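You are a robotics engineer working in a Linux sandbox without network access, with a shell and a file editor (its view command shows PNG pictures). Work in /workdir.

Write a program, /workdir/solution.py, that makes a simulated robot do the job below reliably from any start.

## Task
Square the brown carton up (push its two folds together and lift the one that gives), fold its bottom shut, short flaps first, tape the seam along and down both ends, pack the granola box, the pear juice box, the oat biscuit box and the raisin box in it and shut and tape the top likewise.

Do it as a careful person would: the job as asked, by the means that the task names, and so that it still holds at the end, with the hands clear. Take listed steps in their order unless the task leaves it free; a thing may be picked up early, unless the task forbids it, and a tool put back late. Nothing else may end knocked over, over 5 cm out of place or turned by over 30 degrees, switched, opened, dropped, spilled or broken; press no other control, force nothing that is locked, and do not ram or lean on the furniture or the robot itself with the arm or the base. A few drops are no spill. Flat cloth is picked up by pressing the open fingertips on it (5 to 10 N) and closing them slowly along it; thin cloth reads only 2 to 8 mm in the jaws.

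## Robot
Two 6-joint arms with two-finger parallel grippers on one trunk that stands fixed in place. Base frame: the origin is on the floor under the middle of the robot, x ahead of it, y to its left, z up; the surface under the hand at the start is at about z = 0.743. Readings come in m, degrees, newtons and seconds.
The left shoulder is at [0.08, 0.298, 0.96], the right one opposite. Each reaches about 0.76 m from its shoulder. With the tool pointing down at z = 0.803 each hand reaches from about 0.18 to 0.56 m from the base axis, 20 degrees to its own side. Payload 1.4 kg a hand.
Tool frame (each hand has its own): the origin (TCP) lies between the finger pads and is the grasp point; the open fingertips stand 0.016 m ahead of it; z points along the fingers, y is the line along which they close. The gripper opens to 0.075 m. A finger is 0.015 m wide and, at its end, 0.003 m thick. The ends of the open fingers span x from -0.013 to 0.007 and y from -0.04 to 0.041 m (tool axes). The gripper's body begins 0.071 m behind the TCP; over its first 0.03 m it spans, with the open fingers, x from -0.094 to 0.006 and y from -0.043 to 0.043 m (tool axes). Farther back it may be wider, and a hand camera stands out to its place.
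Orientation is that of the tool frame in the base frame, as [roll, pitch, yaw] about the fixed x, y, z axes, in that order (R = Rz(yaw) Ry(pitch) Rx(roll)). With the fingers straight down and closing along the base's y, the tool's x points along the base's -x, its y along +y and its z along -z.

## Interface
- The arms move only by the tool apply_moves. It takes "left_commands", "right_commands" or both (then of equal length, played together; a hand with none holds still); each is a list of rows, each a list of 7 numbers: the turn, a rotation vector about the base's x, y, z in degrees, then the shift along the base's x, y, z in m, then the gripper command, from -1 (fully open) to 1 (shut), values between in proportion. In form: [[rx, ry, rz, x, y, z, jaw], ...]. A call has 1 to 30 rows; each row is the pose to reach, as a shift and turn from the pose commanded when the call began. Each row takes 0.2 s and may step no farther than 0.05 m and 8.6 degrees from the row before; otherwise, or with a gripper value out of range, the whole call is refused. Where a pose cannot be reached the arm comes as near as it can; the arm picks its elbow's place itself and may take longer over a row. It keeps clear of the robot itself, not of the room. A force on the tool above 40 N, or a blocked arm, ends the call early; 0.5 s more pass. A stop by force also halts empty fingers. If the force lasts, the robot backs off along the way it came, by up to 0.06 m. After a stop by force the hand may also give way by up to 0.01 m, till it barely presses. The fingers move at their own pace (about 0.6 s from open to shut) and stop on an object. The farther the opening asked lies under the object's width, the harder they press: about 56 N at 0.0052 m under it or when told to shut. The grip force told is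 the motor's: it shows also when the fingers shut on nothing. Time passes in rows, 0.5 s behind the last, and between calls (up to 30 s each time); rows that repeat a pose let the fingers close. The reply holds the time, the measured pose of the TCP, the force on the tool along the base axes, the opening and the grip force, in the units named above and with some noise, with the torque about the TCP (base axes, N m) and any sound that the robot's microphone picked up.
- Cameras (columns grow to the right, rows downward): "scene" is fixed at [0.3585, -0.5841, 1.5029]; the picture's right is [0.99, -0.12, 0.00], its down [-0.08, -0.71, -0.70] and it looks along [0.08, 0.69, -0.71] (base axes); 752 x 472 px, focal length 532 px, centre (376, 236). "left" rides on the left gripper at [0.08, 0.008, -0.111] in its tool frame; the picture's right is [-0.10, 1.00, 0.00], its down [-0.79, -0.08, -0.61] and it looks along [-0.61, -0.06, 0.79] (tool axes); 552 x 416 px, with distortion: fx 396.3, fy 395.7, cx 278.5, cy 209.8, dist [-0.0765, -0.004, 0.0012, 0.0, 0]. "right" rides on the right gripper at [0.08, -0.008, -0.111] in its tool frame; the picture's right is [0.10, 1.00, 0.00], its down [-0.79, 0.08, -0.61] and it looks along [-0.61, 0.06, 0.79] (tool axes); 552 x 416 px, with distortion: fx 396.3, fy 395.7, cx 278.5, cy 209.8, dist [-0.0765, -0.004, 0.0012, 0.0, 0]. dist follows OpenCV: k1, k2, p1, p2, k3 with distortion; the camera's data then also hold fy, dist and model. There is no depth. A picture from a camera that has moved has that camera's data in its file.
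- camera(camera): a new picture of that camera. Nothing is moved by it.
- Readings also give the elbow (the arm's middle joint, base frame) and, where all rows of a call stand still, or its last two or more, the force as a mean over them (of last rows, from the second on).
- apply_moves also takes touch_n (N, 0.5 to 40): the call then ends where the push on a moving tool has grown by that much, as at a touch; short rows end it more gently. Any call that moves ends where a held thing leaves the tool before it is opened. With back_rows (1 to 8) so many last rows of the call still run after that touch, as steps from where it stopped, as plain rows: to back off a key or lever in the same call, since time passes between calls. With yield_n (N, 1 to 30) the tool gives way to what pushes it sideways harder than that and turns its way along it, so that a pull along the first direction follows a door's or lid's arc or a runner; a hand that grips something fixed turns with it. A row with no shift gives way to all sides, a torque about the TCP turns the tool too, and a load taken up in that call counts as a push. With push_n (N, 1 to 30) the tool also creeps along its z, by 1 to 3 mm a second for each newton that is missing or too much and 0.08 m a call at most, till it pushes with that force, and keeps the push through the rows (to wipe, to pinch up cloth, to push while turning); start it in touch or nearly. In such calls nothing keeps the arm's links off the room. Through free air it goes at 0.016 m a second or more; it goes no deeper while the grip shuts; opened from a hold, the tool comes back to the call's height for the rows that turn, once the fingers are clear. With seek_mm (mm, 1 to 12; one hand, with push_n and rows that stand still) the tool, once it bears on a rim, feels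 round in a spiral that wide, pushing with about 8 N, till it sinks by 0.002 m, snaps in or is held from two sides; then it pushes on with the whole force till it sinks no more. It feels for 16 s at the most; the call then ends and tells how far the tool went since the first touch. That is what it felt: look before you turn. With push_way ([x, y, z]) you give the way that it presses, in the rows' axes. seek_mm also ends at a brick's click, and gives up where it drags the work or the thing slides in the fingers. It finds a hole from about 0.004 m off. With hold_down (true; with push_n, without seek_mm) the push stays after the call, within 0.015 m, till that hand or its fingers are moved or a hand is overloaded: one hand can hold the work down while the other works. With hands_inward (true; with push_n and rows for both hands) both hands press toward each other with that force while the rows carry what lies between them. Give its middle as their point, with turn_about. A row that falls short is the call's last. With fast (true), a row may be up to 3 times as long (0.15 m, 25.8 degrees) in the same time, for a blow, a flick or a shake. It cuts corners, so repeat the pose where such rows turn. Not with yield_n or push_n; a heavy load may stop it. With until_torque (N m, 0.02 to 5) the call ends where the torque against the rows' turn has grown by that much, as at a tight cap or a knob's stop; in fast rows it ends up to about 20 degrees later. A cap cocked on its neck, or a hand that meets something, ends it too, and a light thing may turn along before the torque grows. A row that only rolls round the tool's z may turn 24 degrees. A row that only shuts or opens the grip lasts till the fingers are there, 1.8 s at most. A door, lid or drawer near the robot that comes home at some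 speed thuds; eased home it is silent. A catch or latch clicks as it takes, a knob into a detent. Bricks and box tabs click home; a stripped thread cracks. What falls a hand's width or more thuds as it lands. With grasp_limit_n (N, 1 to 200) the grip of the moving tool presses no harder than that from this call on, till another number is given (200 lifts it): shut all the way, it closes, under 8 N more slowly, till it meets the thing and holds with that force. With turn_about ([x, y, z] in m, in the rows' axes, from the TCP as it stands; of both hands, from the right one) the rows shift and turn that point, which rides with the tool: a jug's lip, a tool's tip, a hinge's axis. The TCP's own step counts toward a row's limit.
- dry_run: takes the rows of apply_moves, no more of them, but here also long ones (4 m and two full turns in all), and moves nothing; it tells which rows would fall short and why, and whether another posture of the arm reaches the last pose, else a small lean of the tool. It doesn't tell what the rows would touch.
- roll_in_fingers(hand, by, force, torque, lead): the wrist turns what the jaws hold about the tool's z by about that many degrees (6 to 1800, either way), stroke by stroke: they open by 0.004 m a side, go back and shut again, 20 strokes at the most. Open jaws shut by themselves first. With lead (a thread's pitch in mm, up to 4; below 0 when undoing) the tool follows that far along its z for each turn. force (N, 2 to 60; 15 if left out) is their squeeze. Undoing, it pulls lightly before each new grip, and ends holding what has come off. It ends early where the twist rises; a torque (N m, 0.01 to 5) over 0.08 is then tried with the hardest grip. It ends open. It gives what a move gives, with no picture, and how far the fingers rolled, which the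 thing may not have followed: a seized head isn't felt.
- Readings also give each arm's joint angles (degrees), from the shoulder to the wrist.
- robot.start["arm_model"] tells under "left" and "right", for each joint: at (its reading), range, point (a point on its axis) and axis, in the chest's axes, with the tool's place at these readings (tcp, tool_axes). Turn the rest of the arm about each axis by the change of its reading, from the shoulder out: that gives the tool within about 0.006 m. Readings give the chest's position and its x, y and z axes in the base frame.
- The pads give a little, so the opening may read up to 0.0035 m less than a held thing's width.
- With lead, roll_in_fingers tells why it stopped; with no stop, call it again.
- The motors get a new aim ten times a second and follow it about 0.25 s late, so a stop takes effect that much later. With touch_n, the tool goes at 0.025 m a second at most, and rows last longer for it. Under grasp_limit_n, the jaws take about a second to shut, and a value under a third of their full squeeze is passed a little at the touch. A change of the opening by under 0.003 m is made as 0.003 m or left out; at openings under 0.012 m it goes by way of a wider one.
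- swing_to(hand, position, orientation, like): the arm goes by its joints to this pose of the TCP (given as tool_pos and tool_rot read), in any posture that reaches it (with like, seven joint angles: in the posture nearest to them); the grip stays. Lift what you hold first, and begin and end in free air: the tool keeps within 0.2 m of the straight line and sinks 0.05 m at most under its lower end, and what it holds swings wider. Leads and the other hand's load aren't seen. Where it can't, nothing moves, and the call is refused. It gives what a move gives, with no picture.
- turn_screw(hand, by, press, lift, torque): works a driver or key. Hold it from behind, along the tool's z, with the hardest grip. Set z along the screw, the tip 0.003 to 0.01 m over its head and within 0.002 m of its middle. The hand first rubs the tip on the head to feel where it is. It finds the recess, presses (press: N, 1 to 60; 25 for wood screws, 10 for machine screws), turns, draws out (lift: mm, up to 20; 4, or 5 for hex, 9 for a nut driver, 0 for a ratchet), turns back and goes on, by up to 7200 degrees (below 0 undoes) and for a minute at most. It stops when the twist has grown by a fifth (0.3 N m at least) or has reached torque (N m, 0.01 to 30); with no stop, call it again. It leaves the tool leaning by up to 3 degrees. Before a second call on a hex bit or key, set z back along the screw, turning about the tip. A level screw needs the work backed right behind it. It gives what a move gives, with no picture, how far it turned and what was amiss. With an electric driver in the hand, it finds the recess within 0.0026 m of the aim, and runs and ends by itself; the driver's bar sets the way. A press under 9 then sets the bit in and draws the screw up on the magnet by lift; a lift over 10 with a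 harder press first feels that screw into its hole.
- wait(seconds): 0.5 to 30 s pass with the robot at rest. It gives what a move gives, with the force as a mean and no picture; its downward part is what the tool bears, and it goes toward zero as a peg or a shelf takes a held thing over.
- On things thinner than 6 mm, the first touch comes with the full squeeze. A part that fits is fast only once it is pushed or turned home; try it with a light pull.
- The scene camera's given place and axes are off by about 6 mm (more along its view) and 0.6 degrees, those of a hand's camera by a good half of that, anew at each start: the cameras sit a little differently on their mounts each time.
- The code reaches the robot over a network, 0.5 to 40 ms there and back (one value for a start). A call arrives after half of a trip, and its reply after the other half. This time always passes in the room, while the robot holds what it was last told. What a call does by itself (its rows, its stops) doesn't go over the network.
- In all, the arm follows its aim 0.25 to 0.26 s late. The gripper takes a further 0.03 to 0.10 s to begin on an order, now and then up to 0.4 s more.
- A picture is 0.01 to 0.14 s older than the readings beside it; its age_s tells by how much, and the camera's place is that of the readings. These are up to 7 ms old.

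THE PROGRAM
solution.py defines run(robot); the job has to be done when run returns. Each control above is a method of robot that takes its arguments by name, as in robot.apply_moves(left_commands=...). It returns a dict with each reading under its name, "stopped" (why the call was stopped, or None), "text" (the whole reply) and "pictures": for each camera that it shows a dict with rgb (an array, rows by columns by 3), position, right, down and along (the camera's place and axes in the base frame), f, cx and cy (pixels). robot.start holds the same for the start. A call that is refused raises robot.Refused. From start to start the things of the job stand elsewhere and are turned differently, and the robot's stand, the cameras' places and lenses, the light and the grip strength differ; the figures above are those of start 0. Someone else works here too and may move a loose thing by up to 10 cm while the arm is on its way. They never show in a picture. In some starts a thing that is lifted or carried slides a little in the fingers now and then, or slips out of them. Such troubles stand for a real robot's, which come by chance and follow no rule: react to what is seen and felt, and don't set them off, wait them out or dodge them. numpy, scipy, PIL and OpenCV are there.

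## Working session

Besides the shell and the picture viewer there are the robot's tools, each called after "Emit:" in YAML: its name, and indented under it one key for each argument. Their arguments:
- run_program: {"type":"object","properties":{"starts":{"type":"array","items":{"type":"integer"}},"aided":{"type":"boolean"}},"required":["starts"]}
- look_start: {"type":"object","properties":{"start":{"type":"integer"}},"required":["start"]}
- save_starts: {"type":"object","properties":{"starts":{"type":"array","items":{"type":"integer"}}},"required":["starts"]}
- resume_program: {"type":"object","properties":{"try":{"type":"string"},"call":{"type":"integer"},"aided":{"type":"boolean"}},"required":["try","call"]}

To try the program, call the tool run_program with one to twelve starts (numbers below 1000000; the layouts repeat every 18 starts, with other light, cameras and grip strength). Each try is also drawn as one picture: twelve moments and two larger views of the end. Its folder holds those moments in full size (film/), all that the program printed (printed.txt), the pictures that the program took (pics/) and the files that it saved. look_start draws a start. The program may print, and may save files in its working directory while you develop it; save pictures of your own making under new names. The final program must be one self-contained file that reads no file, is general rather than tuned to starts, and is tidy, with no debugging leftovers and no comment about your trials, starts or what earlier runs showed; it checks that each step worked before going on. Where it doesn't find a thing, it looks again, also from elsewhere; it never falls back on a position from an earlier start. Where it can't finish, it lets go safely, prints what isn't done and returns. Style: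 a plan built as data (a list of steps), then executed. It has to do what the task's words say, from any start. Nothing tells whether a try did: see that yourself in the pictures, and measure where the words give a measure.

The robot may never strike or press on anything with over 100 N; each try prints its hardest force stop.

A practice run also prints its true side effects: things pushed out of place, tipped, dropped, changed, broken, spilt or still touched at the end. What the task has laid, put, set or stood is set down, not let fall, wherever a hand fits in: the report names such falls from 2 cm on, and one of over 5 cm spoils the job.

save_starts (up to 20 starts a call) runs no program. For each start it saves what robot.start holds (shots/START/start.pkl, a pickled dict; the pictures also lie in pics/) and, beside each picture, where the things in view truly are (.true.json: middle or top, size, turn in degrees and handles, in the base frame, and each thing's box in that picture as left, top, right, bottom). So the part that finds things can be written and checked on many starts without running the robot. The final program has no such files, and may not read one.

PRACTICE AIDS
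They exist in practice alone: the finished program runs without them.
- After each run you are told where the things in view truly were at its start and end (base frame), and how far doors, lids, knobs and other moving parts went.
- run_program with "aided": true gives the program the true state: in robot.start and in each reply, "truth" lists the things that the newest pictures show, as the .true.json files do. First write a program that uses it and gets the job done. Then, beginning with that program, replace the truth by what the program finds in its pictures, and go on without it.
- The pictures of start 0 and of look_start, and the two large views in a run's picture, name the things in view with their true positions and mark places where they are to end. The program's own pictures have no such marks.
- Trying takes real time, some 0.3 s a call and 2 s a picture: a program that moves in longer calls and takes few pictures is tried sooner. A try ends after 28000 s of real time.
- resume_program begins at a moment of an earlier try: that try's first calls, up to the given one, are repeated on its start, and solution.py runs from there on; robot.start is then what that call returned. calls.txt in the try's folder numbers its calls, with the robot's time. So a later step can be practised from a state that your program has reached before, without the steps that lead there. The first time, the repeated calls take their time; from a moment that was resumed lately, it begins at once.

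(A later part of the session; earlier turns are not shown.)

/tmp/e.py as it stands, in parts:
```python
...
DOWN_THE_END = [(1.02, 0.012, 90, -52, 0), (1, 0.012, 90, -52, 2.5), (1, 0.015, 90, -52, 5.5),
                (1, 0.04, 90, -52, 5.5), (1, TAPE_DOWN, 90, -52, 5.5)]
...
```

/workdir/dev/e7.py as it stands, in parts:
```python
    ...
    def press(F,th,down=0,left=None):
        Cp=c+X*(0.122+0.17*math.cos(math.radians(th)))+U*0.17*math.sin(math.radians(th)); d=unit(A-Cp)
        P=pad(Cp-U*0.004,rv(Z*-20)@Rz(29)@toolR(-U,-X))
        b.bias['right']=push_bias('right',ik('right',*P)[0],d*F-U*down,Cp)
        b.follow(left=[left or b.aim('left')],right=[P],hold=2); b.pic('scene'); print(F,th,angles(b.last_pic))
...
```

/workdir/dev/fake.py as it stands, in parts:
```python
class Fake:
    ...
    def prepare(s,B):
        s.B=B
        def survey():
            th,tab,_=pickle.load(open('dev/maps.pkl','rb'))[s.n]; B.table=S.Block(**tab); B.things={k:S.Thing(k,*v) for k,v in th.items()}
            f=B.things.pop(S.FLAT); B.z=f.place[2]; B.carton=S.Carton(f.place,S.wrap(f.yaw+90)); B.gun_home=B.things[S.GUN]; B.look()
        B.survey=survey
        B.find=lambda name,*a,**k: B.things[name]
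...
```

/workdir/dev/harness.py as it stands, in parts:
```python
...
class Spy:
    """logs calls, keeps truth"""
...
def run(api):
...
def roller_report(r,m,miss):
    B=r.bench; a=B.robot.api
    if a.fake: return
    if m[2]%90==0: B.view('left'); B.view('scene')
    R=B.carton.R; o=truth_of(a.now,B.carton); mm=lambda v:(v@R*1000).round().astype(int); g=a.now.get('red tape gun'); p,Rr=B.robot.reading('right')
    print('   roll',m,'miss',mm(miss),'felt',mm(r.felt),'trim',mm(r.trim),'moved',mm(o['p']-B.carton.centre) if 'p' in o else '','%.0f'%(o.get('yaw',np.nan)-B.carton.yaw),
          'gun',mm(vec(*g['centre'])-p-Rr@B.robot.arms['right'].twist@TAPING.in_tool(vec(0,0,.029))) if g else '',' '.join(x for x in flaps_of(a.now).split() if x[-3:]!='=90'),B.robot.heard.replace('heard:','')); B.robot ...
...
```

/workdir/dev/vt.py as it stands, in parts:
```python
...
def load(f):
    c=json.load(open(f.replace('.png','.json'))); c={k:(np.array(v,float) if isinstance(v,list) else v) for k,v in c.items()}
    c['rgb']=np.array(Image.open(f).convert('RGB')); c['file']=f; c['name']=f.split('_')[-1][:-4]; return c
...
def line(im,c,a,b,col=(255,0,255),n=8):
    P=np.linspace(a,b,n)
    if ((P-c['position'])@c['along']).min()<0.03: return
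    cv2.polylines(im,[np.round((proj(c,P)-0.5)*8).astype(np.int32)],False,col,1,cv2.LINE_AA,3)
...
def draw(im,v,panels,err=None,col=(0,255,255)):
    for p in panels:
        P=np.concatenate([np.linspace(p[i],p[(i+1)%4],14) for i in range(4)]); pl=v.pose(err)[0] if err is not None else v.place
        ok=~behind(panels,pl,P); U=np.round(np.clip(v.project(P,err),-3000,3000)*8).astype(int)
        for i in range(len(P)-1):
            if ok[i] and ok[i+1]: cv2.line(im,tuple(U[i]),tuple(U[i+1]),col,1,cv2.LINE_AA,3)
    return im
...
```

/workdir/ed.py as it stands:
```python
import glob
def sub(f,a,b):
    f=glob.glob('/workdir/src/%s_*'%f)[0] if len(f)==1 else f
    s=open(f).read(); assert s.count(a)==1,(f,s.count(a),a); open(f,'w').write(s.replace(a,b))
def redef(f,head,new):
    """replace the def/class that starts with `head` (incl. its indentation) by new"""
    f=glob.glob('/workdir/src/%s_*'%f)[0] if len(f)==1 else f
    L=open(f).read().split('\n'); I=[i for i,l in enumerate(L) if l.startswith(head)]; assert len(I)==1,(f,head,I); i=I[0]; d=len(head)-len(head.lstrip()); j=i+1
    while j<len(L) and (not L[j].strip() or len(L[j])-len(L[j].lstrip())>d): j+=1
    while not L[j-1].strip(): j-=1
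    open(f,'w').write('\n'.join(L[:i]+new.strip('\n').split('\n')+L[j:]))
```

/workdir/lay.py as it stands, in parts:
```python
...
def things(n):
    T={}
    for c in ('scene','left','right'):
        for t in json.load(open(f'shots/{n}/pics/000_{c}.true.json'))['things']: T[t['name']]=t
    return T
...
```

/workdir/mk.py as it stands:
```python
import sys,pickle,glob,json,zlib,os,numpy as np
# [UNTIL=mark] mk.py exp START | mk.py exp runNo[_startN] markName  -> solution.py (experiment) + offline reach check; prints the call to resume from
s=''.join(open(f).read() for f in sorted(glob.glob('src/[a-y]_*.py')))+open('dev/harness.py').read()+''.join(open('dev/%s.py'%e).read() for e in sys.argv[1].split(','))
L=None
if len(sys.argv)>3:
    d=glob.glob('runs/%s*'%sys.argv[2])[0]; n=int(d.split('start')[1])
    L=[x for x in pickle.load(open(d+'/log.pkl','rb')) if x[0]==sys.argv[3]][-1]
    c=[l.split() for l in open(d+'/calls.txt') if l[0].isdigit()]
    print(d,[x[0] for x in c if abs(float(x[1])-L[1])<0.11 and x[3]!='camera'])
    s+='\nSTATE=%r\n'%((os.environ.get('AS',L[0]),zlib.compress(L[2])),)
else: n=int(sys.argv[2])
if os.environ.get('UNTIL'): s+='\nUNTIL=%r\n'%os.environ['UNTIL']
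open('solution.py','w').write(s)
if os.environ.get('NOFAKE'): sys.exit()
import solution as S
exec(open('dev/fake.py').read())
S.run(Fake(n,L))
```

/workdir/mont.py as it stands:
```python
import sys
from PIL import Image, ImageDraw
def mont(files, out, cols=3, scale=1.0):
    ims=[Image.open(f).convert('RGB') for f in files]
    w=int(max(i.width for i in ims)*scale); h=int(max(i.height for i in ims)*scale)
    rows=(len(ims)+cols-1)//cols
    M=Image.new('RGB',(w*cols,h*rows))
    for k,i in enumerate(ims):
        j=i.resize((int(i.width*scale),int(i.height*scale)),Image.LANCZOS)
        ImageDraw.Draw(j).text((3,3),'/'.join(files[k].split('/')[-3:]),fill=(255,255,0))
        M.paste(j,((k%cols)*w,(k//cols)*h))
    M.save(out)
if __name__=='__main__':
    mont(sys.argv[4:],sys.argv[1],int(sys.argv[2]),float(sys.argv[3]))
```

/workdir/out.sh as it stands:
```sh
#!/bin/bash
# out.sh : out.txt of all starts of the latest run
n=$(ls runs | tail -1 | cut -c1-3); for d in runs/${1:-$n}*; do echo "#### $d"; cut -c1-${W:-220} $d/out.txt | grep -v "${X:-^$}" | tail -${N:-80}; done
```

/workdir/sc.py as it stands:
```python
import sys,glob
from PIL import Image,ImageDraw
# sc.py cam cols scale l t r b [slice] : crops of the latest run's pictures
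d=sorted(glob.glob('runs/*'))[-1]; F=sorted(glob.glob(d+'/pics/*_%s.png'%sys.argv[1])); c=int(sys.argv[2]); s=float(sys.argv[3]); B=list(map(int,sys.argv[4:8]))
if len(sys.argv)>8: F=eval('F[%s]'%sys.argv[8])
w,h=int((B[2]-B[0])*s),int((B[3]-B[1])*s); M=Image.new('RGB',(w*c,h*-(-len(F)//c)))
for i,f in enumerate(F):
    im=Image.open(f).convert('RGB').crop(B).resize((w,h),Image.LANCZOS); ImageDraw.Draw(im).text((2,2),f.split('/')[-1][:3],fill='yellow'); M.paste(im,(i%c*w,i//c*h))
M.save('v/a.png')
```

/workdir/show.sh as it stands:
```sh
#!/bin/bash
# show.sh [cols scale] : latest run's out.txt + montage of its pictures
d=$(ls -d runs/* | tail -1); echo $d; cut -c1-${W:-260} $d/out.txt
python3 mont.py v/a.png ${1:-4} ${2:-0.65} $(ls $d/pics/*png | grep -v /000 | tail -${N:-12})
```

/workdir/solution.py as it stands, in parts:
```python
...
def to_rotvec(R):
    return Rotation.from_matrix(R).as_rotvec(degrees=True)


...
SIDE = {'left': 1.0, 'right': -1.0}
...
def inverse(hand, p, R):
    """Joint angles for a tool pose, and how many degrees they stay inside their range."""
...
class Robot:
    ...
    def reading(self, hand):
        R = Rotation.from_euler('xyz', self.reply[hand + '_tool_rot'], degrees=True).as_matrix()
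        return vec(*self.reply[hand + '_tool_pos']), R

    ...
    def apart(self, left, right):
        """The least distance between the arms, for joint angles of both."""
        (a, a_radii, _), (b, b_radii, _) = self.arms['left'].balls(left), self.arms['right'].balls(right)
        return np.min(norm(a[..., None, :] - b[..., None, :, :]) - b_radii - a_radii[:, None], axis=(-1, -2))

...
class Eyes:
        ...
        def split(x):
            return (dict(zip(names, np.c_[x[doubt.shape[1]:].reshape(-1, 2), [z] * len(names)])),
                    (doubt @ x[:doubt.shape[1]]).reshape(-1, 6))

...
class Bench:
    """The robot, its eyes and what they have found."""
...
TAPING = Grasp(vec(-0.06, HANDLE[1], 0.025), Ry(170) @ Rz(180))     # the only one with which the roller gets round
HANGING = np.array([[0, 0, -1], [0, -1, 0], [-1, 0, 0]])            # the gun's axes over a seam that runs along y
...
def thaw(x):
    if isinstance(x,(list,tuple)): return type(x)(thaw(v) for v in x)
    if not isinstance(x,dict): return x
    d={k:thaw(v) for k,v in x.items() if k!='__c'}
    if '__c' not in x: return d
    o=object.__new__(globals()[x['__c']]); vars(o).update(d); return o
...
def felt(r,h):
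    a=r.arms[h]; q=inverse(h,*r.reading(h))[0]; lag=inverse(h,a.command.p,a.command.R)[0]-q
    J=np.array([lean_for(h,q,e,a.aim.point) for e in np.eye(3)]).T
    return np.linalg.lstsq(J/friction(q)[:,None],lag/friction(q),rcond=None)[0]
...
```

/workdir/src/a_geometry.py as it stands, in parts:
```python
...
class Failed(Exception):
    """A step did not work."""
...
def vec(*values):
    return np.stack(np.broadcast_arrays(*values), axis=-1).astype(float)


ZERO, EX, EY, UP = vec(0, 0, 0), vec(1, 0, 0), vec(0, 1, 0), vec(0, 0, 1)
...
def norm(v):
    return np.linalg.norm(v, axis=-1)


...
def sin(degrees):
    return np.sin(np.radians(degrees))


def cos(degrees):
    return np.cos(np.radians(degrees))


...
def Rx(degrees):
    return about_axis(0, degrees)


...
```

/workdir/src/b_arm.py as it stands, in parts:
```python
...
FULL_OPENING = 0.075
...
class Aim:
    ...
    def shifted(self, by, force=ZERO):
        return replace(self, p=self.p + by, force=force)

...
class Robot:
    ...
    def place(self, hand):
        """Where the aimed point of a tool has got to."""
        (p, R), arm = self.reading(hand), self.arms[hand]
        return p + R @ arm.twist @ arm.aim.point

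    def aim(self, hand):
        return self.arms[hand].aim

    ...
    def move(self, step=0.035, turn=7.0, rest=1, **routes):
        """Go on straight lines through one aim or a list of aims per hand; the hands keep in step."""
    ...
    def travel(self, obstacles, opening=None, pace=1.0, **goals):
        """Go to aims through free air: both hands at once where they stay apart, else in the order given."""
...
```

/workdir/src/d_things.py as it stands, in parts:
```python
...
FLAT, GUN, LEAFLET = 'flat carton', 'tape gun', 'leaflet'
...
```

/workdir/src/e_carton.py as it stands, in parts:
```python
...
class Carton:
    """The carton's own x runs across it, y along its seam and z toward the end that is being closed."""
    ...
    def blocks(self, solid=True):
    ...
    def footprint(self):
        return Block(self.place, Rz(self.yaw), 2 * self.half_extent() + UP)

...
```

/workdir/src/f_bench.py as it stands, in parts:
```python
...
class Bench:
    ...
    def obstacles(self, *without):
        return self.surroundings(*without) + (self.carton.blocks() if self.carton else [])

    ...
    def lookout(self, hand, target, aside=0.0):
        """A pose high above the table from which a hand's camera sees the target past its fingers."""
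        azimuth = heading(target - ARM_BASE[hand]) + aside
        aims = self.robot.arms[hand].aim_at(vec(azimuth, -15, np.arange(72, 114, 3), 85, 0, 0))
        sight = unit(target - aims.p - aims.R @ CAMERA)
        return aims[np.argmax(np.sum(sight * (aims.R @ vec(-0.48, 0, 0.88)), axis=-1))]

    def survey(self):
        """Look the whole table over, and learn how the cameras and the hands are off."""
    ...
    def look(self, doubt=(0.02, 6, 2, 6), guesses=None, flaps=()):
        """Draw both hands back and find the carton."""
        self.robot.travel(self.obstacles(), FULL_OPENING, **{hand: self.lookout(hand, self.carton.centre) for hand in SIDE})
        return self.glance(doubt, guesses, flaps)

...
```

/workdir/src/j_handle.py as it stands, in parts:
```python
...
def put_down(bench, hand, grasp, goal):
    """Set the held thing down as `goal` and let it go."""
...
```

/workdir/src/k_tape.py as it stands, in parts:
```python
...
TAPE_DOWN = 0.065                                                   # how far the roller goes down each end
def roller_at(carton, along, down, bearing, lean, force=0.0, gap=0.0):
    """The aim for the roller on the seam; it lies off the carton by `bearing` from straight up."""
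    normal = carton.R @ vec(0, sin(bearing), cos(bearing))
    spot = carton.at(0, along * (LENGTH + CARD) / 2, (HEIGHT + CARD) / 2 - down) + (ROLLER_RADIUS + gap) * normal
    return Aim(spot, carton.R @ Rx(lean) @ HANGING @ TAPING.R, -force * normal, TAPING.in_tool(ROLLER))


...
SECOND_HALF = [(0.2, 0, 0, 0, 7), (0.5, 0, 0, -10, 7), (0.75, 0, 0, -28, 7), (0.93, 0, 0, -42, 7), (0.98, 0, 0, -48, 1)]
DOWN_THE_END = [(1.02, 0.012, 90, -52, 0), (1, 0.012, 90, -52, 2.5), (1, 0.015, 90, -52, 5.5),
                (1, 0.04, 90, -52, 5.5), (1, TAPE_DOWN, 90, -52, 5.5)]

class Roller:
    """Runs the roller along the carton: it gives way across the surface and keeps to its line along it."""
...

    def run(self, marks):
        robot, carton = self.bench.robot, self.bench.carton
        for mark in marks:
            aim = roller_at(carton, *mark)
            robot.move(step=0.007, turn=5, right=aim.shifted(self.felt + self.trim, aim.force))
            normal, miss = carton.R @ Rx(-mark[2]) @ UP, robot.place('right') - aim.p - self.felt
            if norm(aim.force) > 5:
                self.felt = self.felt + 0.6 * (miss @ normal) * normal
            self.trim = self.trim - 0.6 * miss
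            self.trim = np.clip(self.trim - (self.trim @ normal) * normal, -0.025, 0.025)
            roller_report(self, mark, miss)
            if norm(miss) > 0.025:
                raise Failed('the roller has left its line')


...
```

```bash
cd /workdir && ls runs/060_start14/film | tail -4; python3 mont.py v/a.png 2 1.0 $(ls runs/060_start14/pics/*png | tail -2) $(ls runs/060_start14/film/* | tail -2)
```

```text
08_261s.png
09_264s.png
10_266s.png
11_268s.png
```

View /workdir/v/a.png

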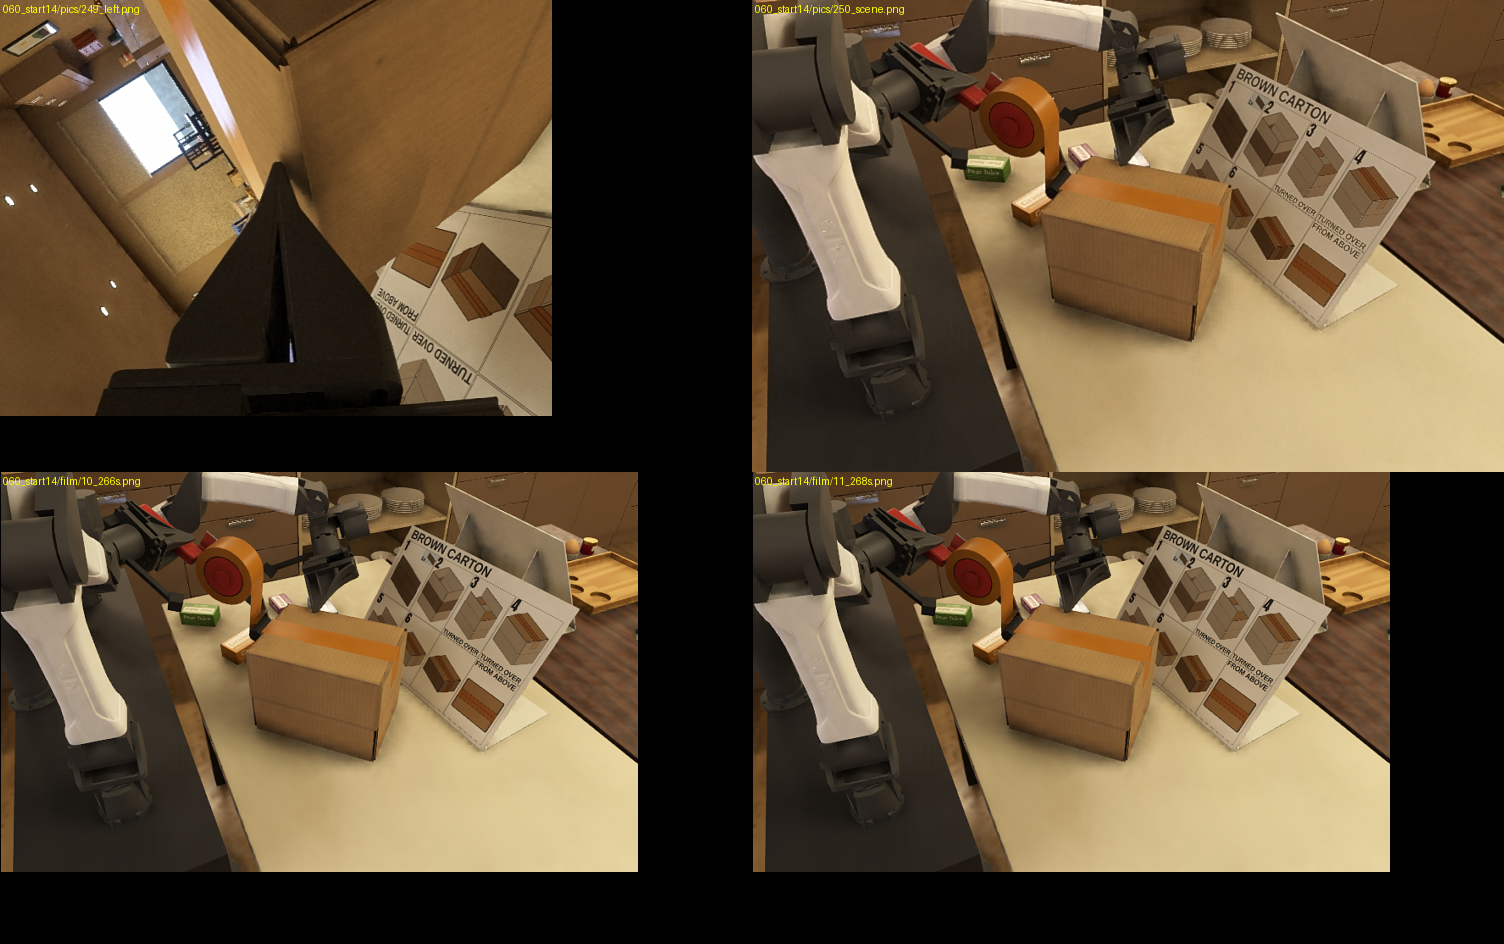

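```bash
cd /workdir && cat > dev/st.py <<'E'
import pickle,glob,solution as S
from solution import *
exec(open('dev/fake.py').read())
def state(run,name):
    d=glob.glob('runs/%s*'%run)[0]; n=int(d.split('start')[1]); L=[x for x in pickle.load(open(d+'/log.pkl','rb')) if x[0]==name][-1]
    f=Fake(n,L); B=Bench(f); St,T=pickle.loads(L[2]); old=thaw(St)
    for h in SIDE: vars(B.robot.arms[h]).update(vars(old.robot.arms[h]))
    del old.robot; vars(B).update(vars(old)); f.prepare(B); return B,T
E
cat > /tmp/t.py <<'E'
exec(open('dev/st.py').read())
B,T=state('060','end'); r=B.robot
for h in SIDE:
    a=r.arms[h]; print(h,a.q,inverse(h,*r.reading(h))[0],inverse(h,a.command.p,a.command.R)[0], felt(r,h)@B.carton.R)
q={h:inverse(h,*r.reading(h))[0] for h in SIDE}
print(r.apart(**q)); print(T['red tape gun'])
p,R=r.reading('right'); G=B.carton.R.T@R@r.arms['right'].twist@TAPING.R.T@HANGING.T; print(to_rotvec(G))
E
python3 /tmp/t.py; python3 sc.py scene 3 4 250 110 370 230 -6:
```

```text
left [-24.382  66.467  33.626  63.067  64.743   2.852] [-24.382  65.377  35.828  61.867  64.38    3.302] [-24.525  70.078  37.338  62.775  51.838   6.347] [ -0.275   0.244 -14.154]
right [ 81.478  -1.001 141.442 -43.232  44.625 -49.992] [ 82.121  -2.278 139.646 -46.193  44.568 -55.972] [ 80.297  -0.731 142.086 -42.534  51.08  -57.335] [-0.364 -5.502 -3.269]
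0.05034026962829976
{'name': 'red tape gun', 'centre': [0.289, 0.015, 1.03], 'size': [0.307, 0.125, 0.058], 'yaw': -46.0, 'tilt': 92, 'foot_top_z': [0.894, 1.167], 'handles': [[0.228, 0.078, 1.067]]}
[-54.114  -4.283  -0.92 ]
```

View /workdir/v/a.png

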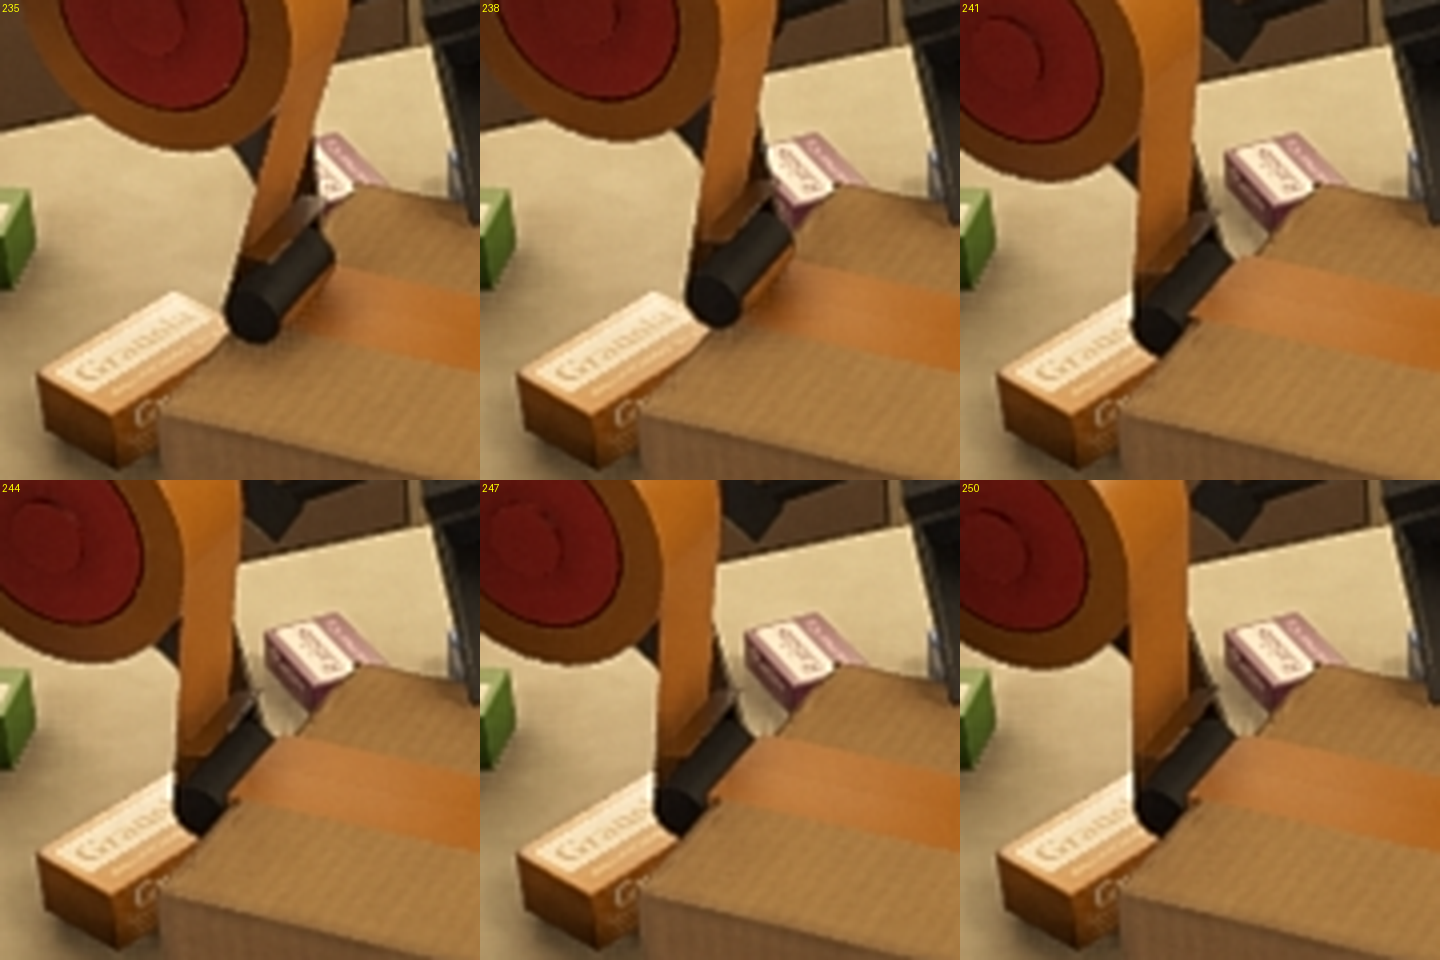

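```bash
cd /workdir && cat > dev/h4.py <<'E'
def main(B,done):
    ro=Roller(B); ro.felt=B.carton.R@vec(0,.005,.003); r=B.robot
    for m in [(1,.015,90,-52,0),(1,.02,90,-52,0),(1,.028,90,-52,0),(1,.028,90,-52,3),(1,.028,90,-52,5.5),(1,.045,90,-52,5.5),(1,.065,90,-52,5.5),(1,.04,90,-52,5.5),(1,.02,90,-52,5.5),(1,.02,90,-62,5.5),(1,.04,90,-62,5.5),(1,.06,90,-62,5.5)]:
        try: ro.run([m])
        except Failed as e: print(e)
        ro.trim=ro.trim*0.5
        print('        F',felt(r,'right')@B.carton.R-3.5*UP, r.api.T['red tape gun']['foot_top_z'][0])
E
python3 mk.py h4 060_start14 end
```

```text
runs/060_start14 ['213']
kinematics ok, cpu 0
```

Emit:
resume_program:
  try: "060_start14"
  call: 213
  aided: true

```text
start 14: the program ran to its end; ended at 284 s after 36 calls; force stops 0; side effects: bp carton back bottom is still touched; bp gun is still touched; picture: runs/061_start14/film.png
truly, at the start (base frame, m): brown carton middle [0.406, -0.132, 0.732], turned -104.0 degrees; granola box middle [0.365, 0.134, 0.749], turned 25.0 degrees; brown carton inside top [0.362, -0.121, 0.819], turned -104.0 degrees; pear juice box middle [0.308, 0.313, 0.749], turned 147.0 degrees; oat biscuit box middle [0.606, 0.206, 0.746], turned 83.0 degrees; raisin box middle [0.521, 0.278, 0.743], turned 93.0 degrees; brown carton left bottom flap middle [0.327, -0.076, 0.739], turned to 0.0 degrees (shut 90.0, open 0.0); brown carton front bottom flap middle [0.315, -0.109, 0.732], turned to 0.0 degrees (shut 90.0, open 0.0); brown carton left wall middle [0.414, -0.098, 0.739], turned to 2.0 degrees (shut 90.0, open 0.0); brown carton back bottom flap middle [0.272, -0.274, 0.742], turned to 0.0 degrees (shut 90.0, open 0.0); brown carton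 right bottom flap middle [0.267, -0.309, 0.735], turned to -0.0 degrees (shut 90.0, open 0.0); brown carton back wall middle [0.363, -0.297, 0.742], turned to 178.0 degrees (shut 90.0, open 0.0); brown carton left top flap middle [0.502, -0.121, 0.739], turned to 0.0 degrees (shut 90.0, open 0.0); brown carton front top flap middle [0.497, -0.156, 0.732], turned to 0.0 degrees (shut 90.0, open 0.0); brown carton right wall middle [0.355, -0.331, 0.735], turned to 2.0 degrees (shut 90.0, open 0.0); brown carton back top flap middle [0.454, -0.32, 0.742], turned to 0.0 degrees (shut 90.0, open 0.0)
truly, at the end (base frame, m): brown carton middle [0.384, -0.207, 0.867], turned -47.0 degrees; granola box middle [0.365, 0.134, 0.749], turned 25.0 degrees; brown carton inside top [0.447, -0.148, 0.912], turned -47.0 degrees; pear juice box middle [0.308, 0.313, 0.749], turned 147.0 degrees; oat biscuit box middle [0.606, 0.206, 0.746], turned 83.0 degrees; raisin box middle [0.521, 0.278, 0.743], turned 93.0 degrees; brown carton back bottom flap middle [0.479, -0.118, 0.918], turned to 90.2 degrees (shut 90.0, open 0.0); red tape gun middle [0.279, 0.028, 0.97], turned -49.0 degrees; brown carton left bottom flap middle [0.394, -0.09, 0.914], turned to 90.0 degrees (shut 90.0, open 0.0); brown carton back wall middle [0.511, -0.088, 0.867], turned to 90.0 degrees (shut 90.0, open 0.0); brown carton left wall middle [0.364, -0.058, 0.867], turned to 90.0 degrees (shut 90.0, open 0.0); brown carton front bottom flap middle [0.415, -0.177, 0.918], turned to 90.2 degrees (shut 90.0, open 0.0); brown carton right bottom flap middle [0.501, -0.205, 0.914], turned to 90.0 degrees (shut 90.0, open 0.0); brown carton back top flap middle [0.511, -0.089, 0.773], turned to 0.2 degrees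 (shut 90.0, open 0.0); brown carton left top flap middle [0.364, -0.058, 0.777], turned to 0.0 degrees (shut 90.0, open 0.0); brown carton right wall middle [0.53, -0.237, 0.867], turned to 90.0 degrees (shut 90.0, open 0.0)
truly, parts that move: brown carton left bottom flap turns from 90 (shut) to 0 (open) degrees: 0 at the start, 0 to 90 on the way, 90 at the end; brown carton front bottom flap turns from 90 (shut) to 0 (open) degrees: 0 at the start, 0 to 90.3 on the way, 90.2 at the end; brown carton left wall turns from 90 (shut) to 0 (open) degrees: 2 at the start, 2 to 90 on the way, 90 at the end; brown carton back bottom flap turns from 90 (shut) to 0 (open) degrees: 0 at the start, 0 to 90.3 on the way, 90.2 at the end; brown carton right bottom flap turns from 90 (shut) to 0 (open) degrees: -0 at the start, -0 to 90 on the way, 90 at the end; brown carton back wall turns from 90 (shut) to 0 (open) degrees: 178 at the start, 90 to 178 on the way, 90 at the end; brown carton left top flap turns from 90 (shut) to 0 (open) degrees: 0 at the start, 0 to 0 on the way, 0 at the end; brown carton front top flap turns from 90 (shut) to 0 (open) degrees: 0 at the start, 0 to 2.4 on the way, 2.4 at the end
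```

```bash
cd /workdir && W=200 ./out.sh; python3 sc.py scene 4 3 250 110 370 230
```

```text
#### runs/061_start14
   roll (1, 0.015, 90, -52, 0) miss [3 2 2] felt [0 5 3] trim [-2  0 -1] moved [ 0  1 -1] 0 gun [ -9   0 -10] ft=2 
        F [ 0.439 -0.363 -1.655] 0.887
   roll (1, 0.02, 90, -52, 0) miss [0 5 0] felt [0 5 3] trim [-1  0 -1] moved [ 0  1 -1] 0 gun [-7 -2 -8]  
        F [-0.207  0.586 -0.299] 0.88
   roll (1, 0.028, 90, -52, 0) miss [ 1  3 -1] felt [0 5 3] trim [-1  0  0] moved [ 0  1 -1] 0 gun [-7  0 -8]  
        F [ 0.412  0.209 -0.63 ] 0.872
   roll (1, 0.028, 90, -52, 3) miss [-1  1 -1] felt [0 5 3] trim [0 0 1] moved [ 0  1 -1] 0 gun [-7  0 -8]  
        F [ 0.668 -2.914 -0.661] 0.871
   roll (1, 0.028, 90, -52, 5.5) miss [-2  0 -2] felt [0 5 3] trim [1 0 2] moved [ 0  1 -1] 0 gun [-7  1 -7]  
        F [ 1.769 -6.335 -1.357] 0.871
   roll (1, 0.045, 90, -52, 5.5) miss [2 1 5] felt [0 6 3] trim [-1  0 -2] moved [ 0  1 -1] 0 gun [-7  1 -7]   rip
        F [ 1.341 -5.819 -1.392] 0.862
   roll (1, 0.065, 90, -52, 5.5) miss [2 1 2] felt [0 6 3] trim [-2  0 -2] moved [ 0  1 -1] 0 gun [-6  0 -6]   rip
        F [-1.525 -3.81   0.107] 0.839
   roll (1, 0.04, 90, -52, 5.5) miss [-2 -1 -9] felt [0 6 3] trim [1 0 4] moved [ 0  1 -1] 0 gun [-6  1 -8]  
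        F [-3.563 -1.962  2.7  ] 0.851
   roll (1, 0.02, 90, -52, 5.5) miss [-3 -1 -6] felt [0 5 3] trim [2 0 6] moved [ 0  1 -1] 0 gun [-7  2 -8]  
        F [ 0.382 -4.885  0.497] 0.873
   roll (1, 0.02, 90, -62, 5.5) miss [-3  0 -6] felt [0 5 3] trim [3 0 7] moved [ 0  1 -1] 0 gun [-6  0 -8]  
        F [-1.723 -2.155  2.901] 0.876
   roll (1, 0.04, 90, -62, 5.5) miss [2 0 6] felt [0 5 3] trim [1 0 0] moved [ 0  1 -1] 0 gun [-5  0 -8]   rip
        F [ 0.38  -5.188 -1.236] 0.87
   roll (1, 0.06, 90, -62, 5.5) miss [2 1 4] felt [0 5 3] trim [-1  0 -3] moved [ 0  1 -1] 0 gun [-5  0 -7]   rip
        F [-0.75  -4.304 -1.045] 0.848
== mark end 283.9 cpu 0
```

View /workdir/v/a.png

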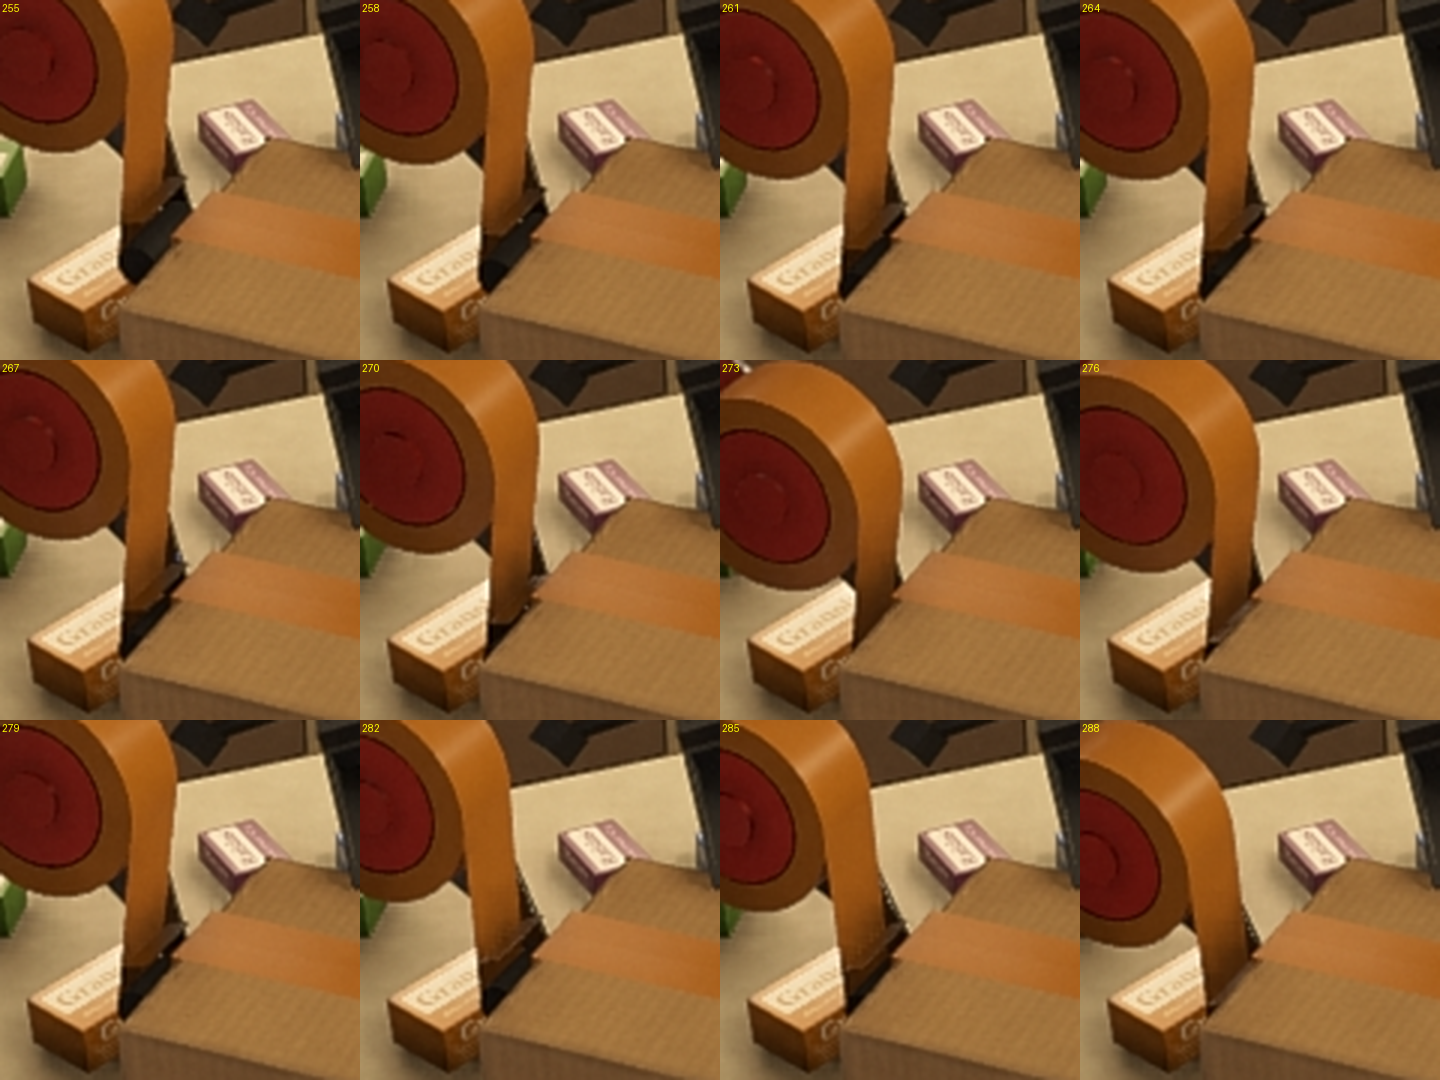

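```bash
cd /workdir
cat > dev/h4.py <<'E'
def main(B,done):
    robot=B.robot; carton=B.carton; bench=B
    robot.move(step=0.012, right=roller_at(carton, *DOWN_THE_END[-1][:4], gap=0.04))
    robot.move(left=robot.aim('left').shifted(0.04 * UP))
    robot.travel(bench.obstacles(GUN), FULL_OPENING, left=bench.lookout('left', carton.centre, 45))
    put_down(bench, 'right', TAPING, bench.things[GUN])
    bench.look((.01,4,.1,.1))
E
python3 mk.py h4 061_start14 end
```

```text
runs/061_start14 ['247']
kinematics ok, cpu 1
```

Emit:
resume_program:
  try: "061_start14"
  call: 247
  aided: true

```text
start 14: the program ran to its end; ended at 314 s after 13 calls; force stops 0; side effects: none; picture: runs/062_start14/film.png
truly, at the start (base frame, m): brown carton middle [0.406, -0.132, 0.732], turned -104.0 degrees; granola box middle [0.365, 0.134, 0.749], turned 25.0 degrees; brown carton inside top [0.362, -0.121, 0.819], turned -104.0 degrees; pear juice box middle [0.308, 0.313, 0.749], turned 147.0 degrees; oat biscuit box middle [0.606, 0.206, 0.746], turned 83.0 degrees; raisin box middle [0.521, 0.278, 0.743], turned 93.0 degrees; brown carton left bottom flap middle [0.327, -0.076, 0.739], turned to 0.0 degrees (shut 90.0, open 0.0); brown carton front bottom flap middle [0.315, -0.109, 0.732], turned to 0.0 degrees (shut 90.0, open 0.0); brown carton left wall middle [0.414, -0.098, 0.739], turned to 2.0 degrees (shut 90.0, open 0.0); brown carton back bottom flap middle [0.272, -0.274, 0.742], turned to 0.0 degrees (shut 90.0, open 0.0); brown carton right bottom flap middle [0.267, -0.309, 0.735], turned to -0.0 degrees (shut 90.0, open 0.0); brown carton back wall middle [0.363, -0.297, 0.742], turned to 178.0 degrees (shut 90.0, open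 0.0); brown carton left top flap middle [0.502, -0.121, 0.739], turned to 0.0 degrees (shut 90.0, open 0.0); brown carton front top flap middle [0.497, -0.156, 0.732], turned to 0.0 degrees (shut 90.0, open 0.0); brown carton right wall middle [0.355, -0.331, 0.735], turned to 2.0 degrees (shut 90.0, open 0.0); brown carton back top flap middle [0.454, -0.32, 0.742], turned to 0.0 degrees (shut 90.0, open 0.0)
truly, at the end (base frame, m): brown carton middle [0.385, -0.206, 0.867], turned -47.0 degrees; granola box middle [0.365, 0.134, 0.749], turned 25.0 degrees; brown carton inside top [0.448, -0.147, 0.912], turned -47.0 degrees; pear juice box middle [0.308, 0.313, 0.749], turned 147.0 degrees; oat biscuit box middle [0.606, 0.206, 0.746], turned 83.0 degrees; raisin box middle [0.521, 0.278, 0.743], turned 93.0 degrees; brown carton front bottom flap middle [0.416, -0.177, 0.918], turned to 90.2 degrees (shut 90.0, open 0.0); brown carton left bottom flap middle [0.395, -0.089, 0.914], turned to 90.0 degrees (shut 90.0, open 0.0); brown carton left wall middle [0.365, -0.058, 0.867], turned to 90.0 degrees (shut 90.0, open 0.0); brown carton right bottom flap middle [0.502, -0.204, 0.914], turned to 90.0 degrees (shut 90.0, open 0.0); brown carton back bottom flap middle [0.48, -0.117, 0.918], turned to 90.2 degrees (shut 90.0, open 0.0); brown carton front top flap middle [0.385, -0.205, 0.773], turned to 1.4 degrees (shut 90.0, open 0.0); brown carton right wall middle [0.531, -0.236, 0.867], turned to 90.0 degrees (shut 90.0, open 0.0); brown carton back wall middle [0.512, -0.088, 0.867], turned to 90.0 degrees (shut 90.0, open 0.0); brown carton left top flap middle [0.365, -0.058, 0.777], turned to 0.0 degrees (shut 90.0, open 0.0); brown carton right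 top flap middle [0.531, -0.236, 0.777], turned to -0.0 degrees (shut 90.0, open 0.0)
truly, parts that move: brown carton left bottom flap turns from 90 (shut) to 0 (open) degrees: 0 at the start, 0 to 90 on the way, 90 at the end; brown carton front bottom flap turns from 90 (shut) to 0 (open) degrees: 0 at the start, 0 to 90.2 on the way, 90.2 at the end; brown carton left wall turns from 90 (shut) to 0 (open) degrees: 2 at the start, 2 to 90 on the way, 90 at the end; brown carton back bottom flap turns from 90 (shut) to 0 (open) degrees: 0 at the start, 0 to 90.3 on the way, 90.2 at the end; brown carton right bottom flap turns from 90 (shut) to 0 (open) degrees: -0 at the start, -0 to 90 on the way, 90 at the end; brown carton back wall turns from 90 (shut) to 0 (open) degrees: 178 at the start, 90 to 178 on the way, 90 at the end; brown carton left top flap turns from 90 (shut) to 0 (open) degrees: 0 at the start, 0 to 0 on the way, 0 at the end; brown carton front top flap turns from 90 (shut) to 0 (open) degrees: 0 at the start, 0 to 1.4 on the way, 1.4 at the end
```

```bash
cd /workdir && N=3 W=200 ./show.sh 3 1
```

```text
runs/062_start14
   !! 298.5 apply_moves ['heard: snap']
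   see#3 t=314 [ 0.447 -0.149] yaw 43 skew -0 n90 f90 l90 r90 sup 0.56/137 | err [-1. -2.  1.] -0 wall 90.0 bb=90 fb=90 lb=90 rb=90
== mark end 313.7 cpu 1
```

View /workdir/v/a.png

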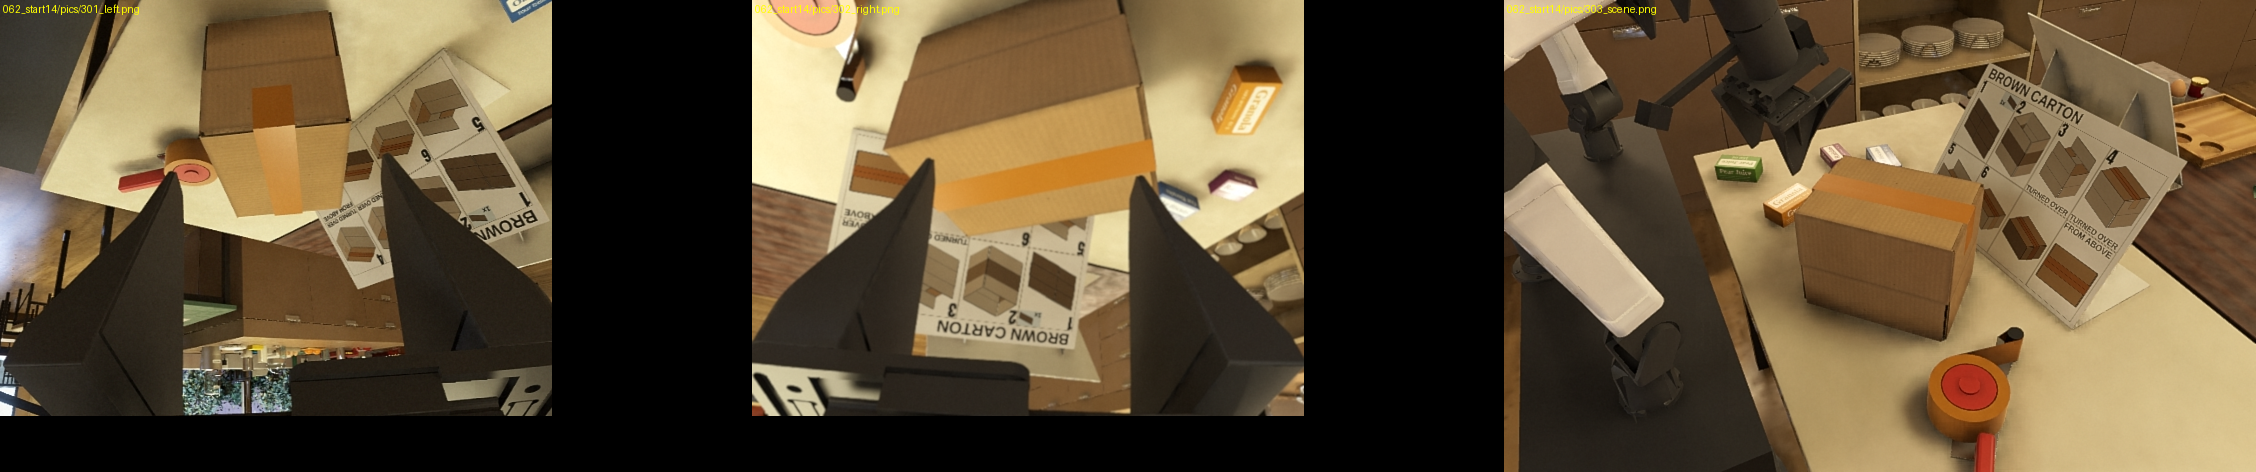

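```bash
cd /workdir && cat > /tmp/e.py <<'E'
from ed import *
sub('k','''DOWN_THE_END = [(1.02, 0.012, 90, -52, 0), (1, 0.012, 90, -52, 2.5), (1, 0.015, 90, -52, 5.5),
                (1, 0.04, 90, -52, 5.5), (1, TAPE_DOWN, 90, -52, 5.5)]''','''DOWN_THE_END = [(1.04, 0.008, 90, -52, 0), (1.02, 0.018, 90, -52, 0), (1, 0.018, 90, -52, 5.5),
                (1, 0.04, 90, -52, 5.5), (1, TAPE_DOWN, 90, -52, 5.5)]''')
redef('k','    def run(self, marks)','''
    def reaches(self, mark):
        robot, carton = self.bench.robot, self.bench.carton
        aim, normal = roller_at(carton, *mark), carton.R @ Rx(-mark[2]) @ UP
        robot.move(step=0.007, turn=5, right=aim.shifted(self.felt + self.trim, aim.force))
        miss = robot.place('right') - aim.p - self.felt
        roller_report(self, mark, miss)
        if norm(miss) > 0.016:
            self.trim = ZERO
            return False
        if norm(aim.force) > 5:
            self.felt = self.felt + 0.6 * (miss @ normal) * normal
        self.trim = self.trim - 0.6 * miss
        self.trim = self.trim - (self.trim @ normal) * normal
        return True

    def run(self, marks):
        """Where the roller catches or slips, it is brought to the mark without pressure and pressed on again."""
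        for mark in marks:
            if not (self.reaches(mark) or self.reaches(mark[:4]) and self.reaches(mark)):
                raise Failed('the roller has left its line')
''')
E
python3 /tmp/e.py
cat > dev/draw.py <<'E'
from PIL import Image,ImageDraw
import numpy as np
class Plot:
    def __init__(s,n,cols=7,k=190):
        s.k=k; s.w=int(1.6*k); s.h=int(1.05*k); s.cols=cols; s.im=Image.new('RGB',(s.w*cols,s.h*-(-n//cols)),'white'); s.d=ImageDraw.Draw(s.im)
    def cell(s,i,name):
        s.o=np.array([i%s.cols*s.w,i//s.cols*s.h]); s.d.rectangle([*s.o,*(s.o+(s.w,s.h))],outline='black'); s.d.text(tuple(s.o+3),str(name),fill='black')
        for y in(.3,-.3): s.circ((.06,y),.06,'black'); s.circ((.06,y),.5,'#ccc')
    def P(s,p): return tuple(s.o+np.array([(.75-p[1])*s.k,(1.05-p[0])*s.k]))
    def circ(s,c,r,col):
        a=np.linspace(-1.7,1.7,30) if r>.2 else np.linspace(0,6.3,20); s.d.line([s.P((c[0]+r*np.cos(t),c[1]+r*np.sin(t))) for t in a],fill=col)
    def block(s,b,col,fill=None):
        import cv2
        c=np.array([b.centre+b.R@(b.size*np.array(v)/2) for v in [(x,y,z) for x in(-1,1) for y in(-1,1) for z in(-1,1)]]); h=cv2.convexHull(np.float32(c[:,:2]))[:,0]
        s.d.polygon([s.P(p) for p in h],outline=col,fill=fill)
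    def bench(s,B,fill=True):
        if fill: s.block(B.table,'gray')
        for n,t in B.things.items():
            col={'g':'orange','p':'green','o':'blue','r':'purple','t':'red','l':'#bbb'}[n[0]]
            for b in t.blocks(): s.block(b,col,col if fill else None)
    def save(s): s.im.save('v/a.png')
E
cat >> dev/st.py <<'E'
exec(open('dev/draw.py').read())
VAR=[0,1,19,2,92,3,21,4,58,5,23,6,7,25,8,9,10,11,29,12,13,14,15,16,106,17,89]
def fresh(n):
    f=Fake(n); B=Bench(Spy(f)); B.robot.api.bot=B.robot; f.prepare(B); B.survey(); return B
E
cat > /tmp/t.py <<'E'
exec(open('dev/st.py').read())
P=Plot(27)
for i,n in enumerate(VAR):
    B=fresh(n); P.cell(i,n); P.bench(B); P.block(B.carton.blocks()[0],'brown'); P.block(Carton(vec(.45,-.15,0),45,0,0).footprint(),'cyan')
P.save()
E
python3 /tmp/t.py
```

```text
Traceback (most recent call last):
  File "/tmp/t.py", line 4, in <module>
    B=fresh(n); P.cell(i,n); P.bench(B); P.block(B.carton.blocks()[0],'brown'); P.block(Carton(vec(.45,-.15,0),45,0,0).footprint(),'cyan')
  File "<string>", line 12, in fresh
  File "<string>", line 10, in survey
KeyError: 92
```

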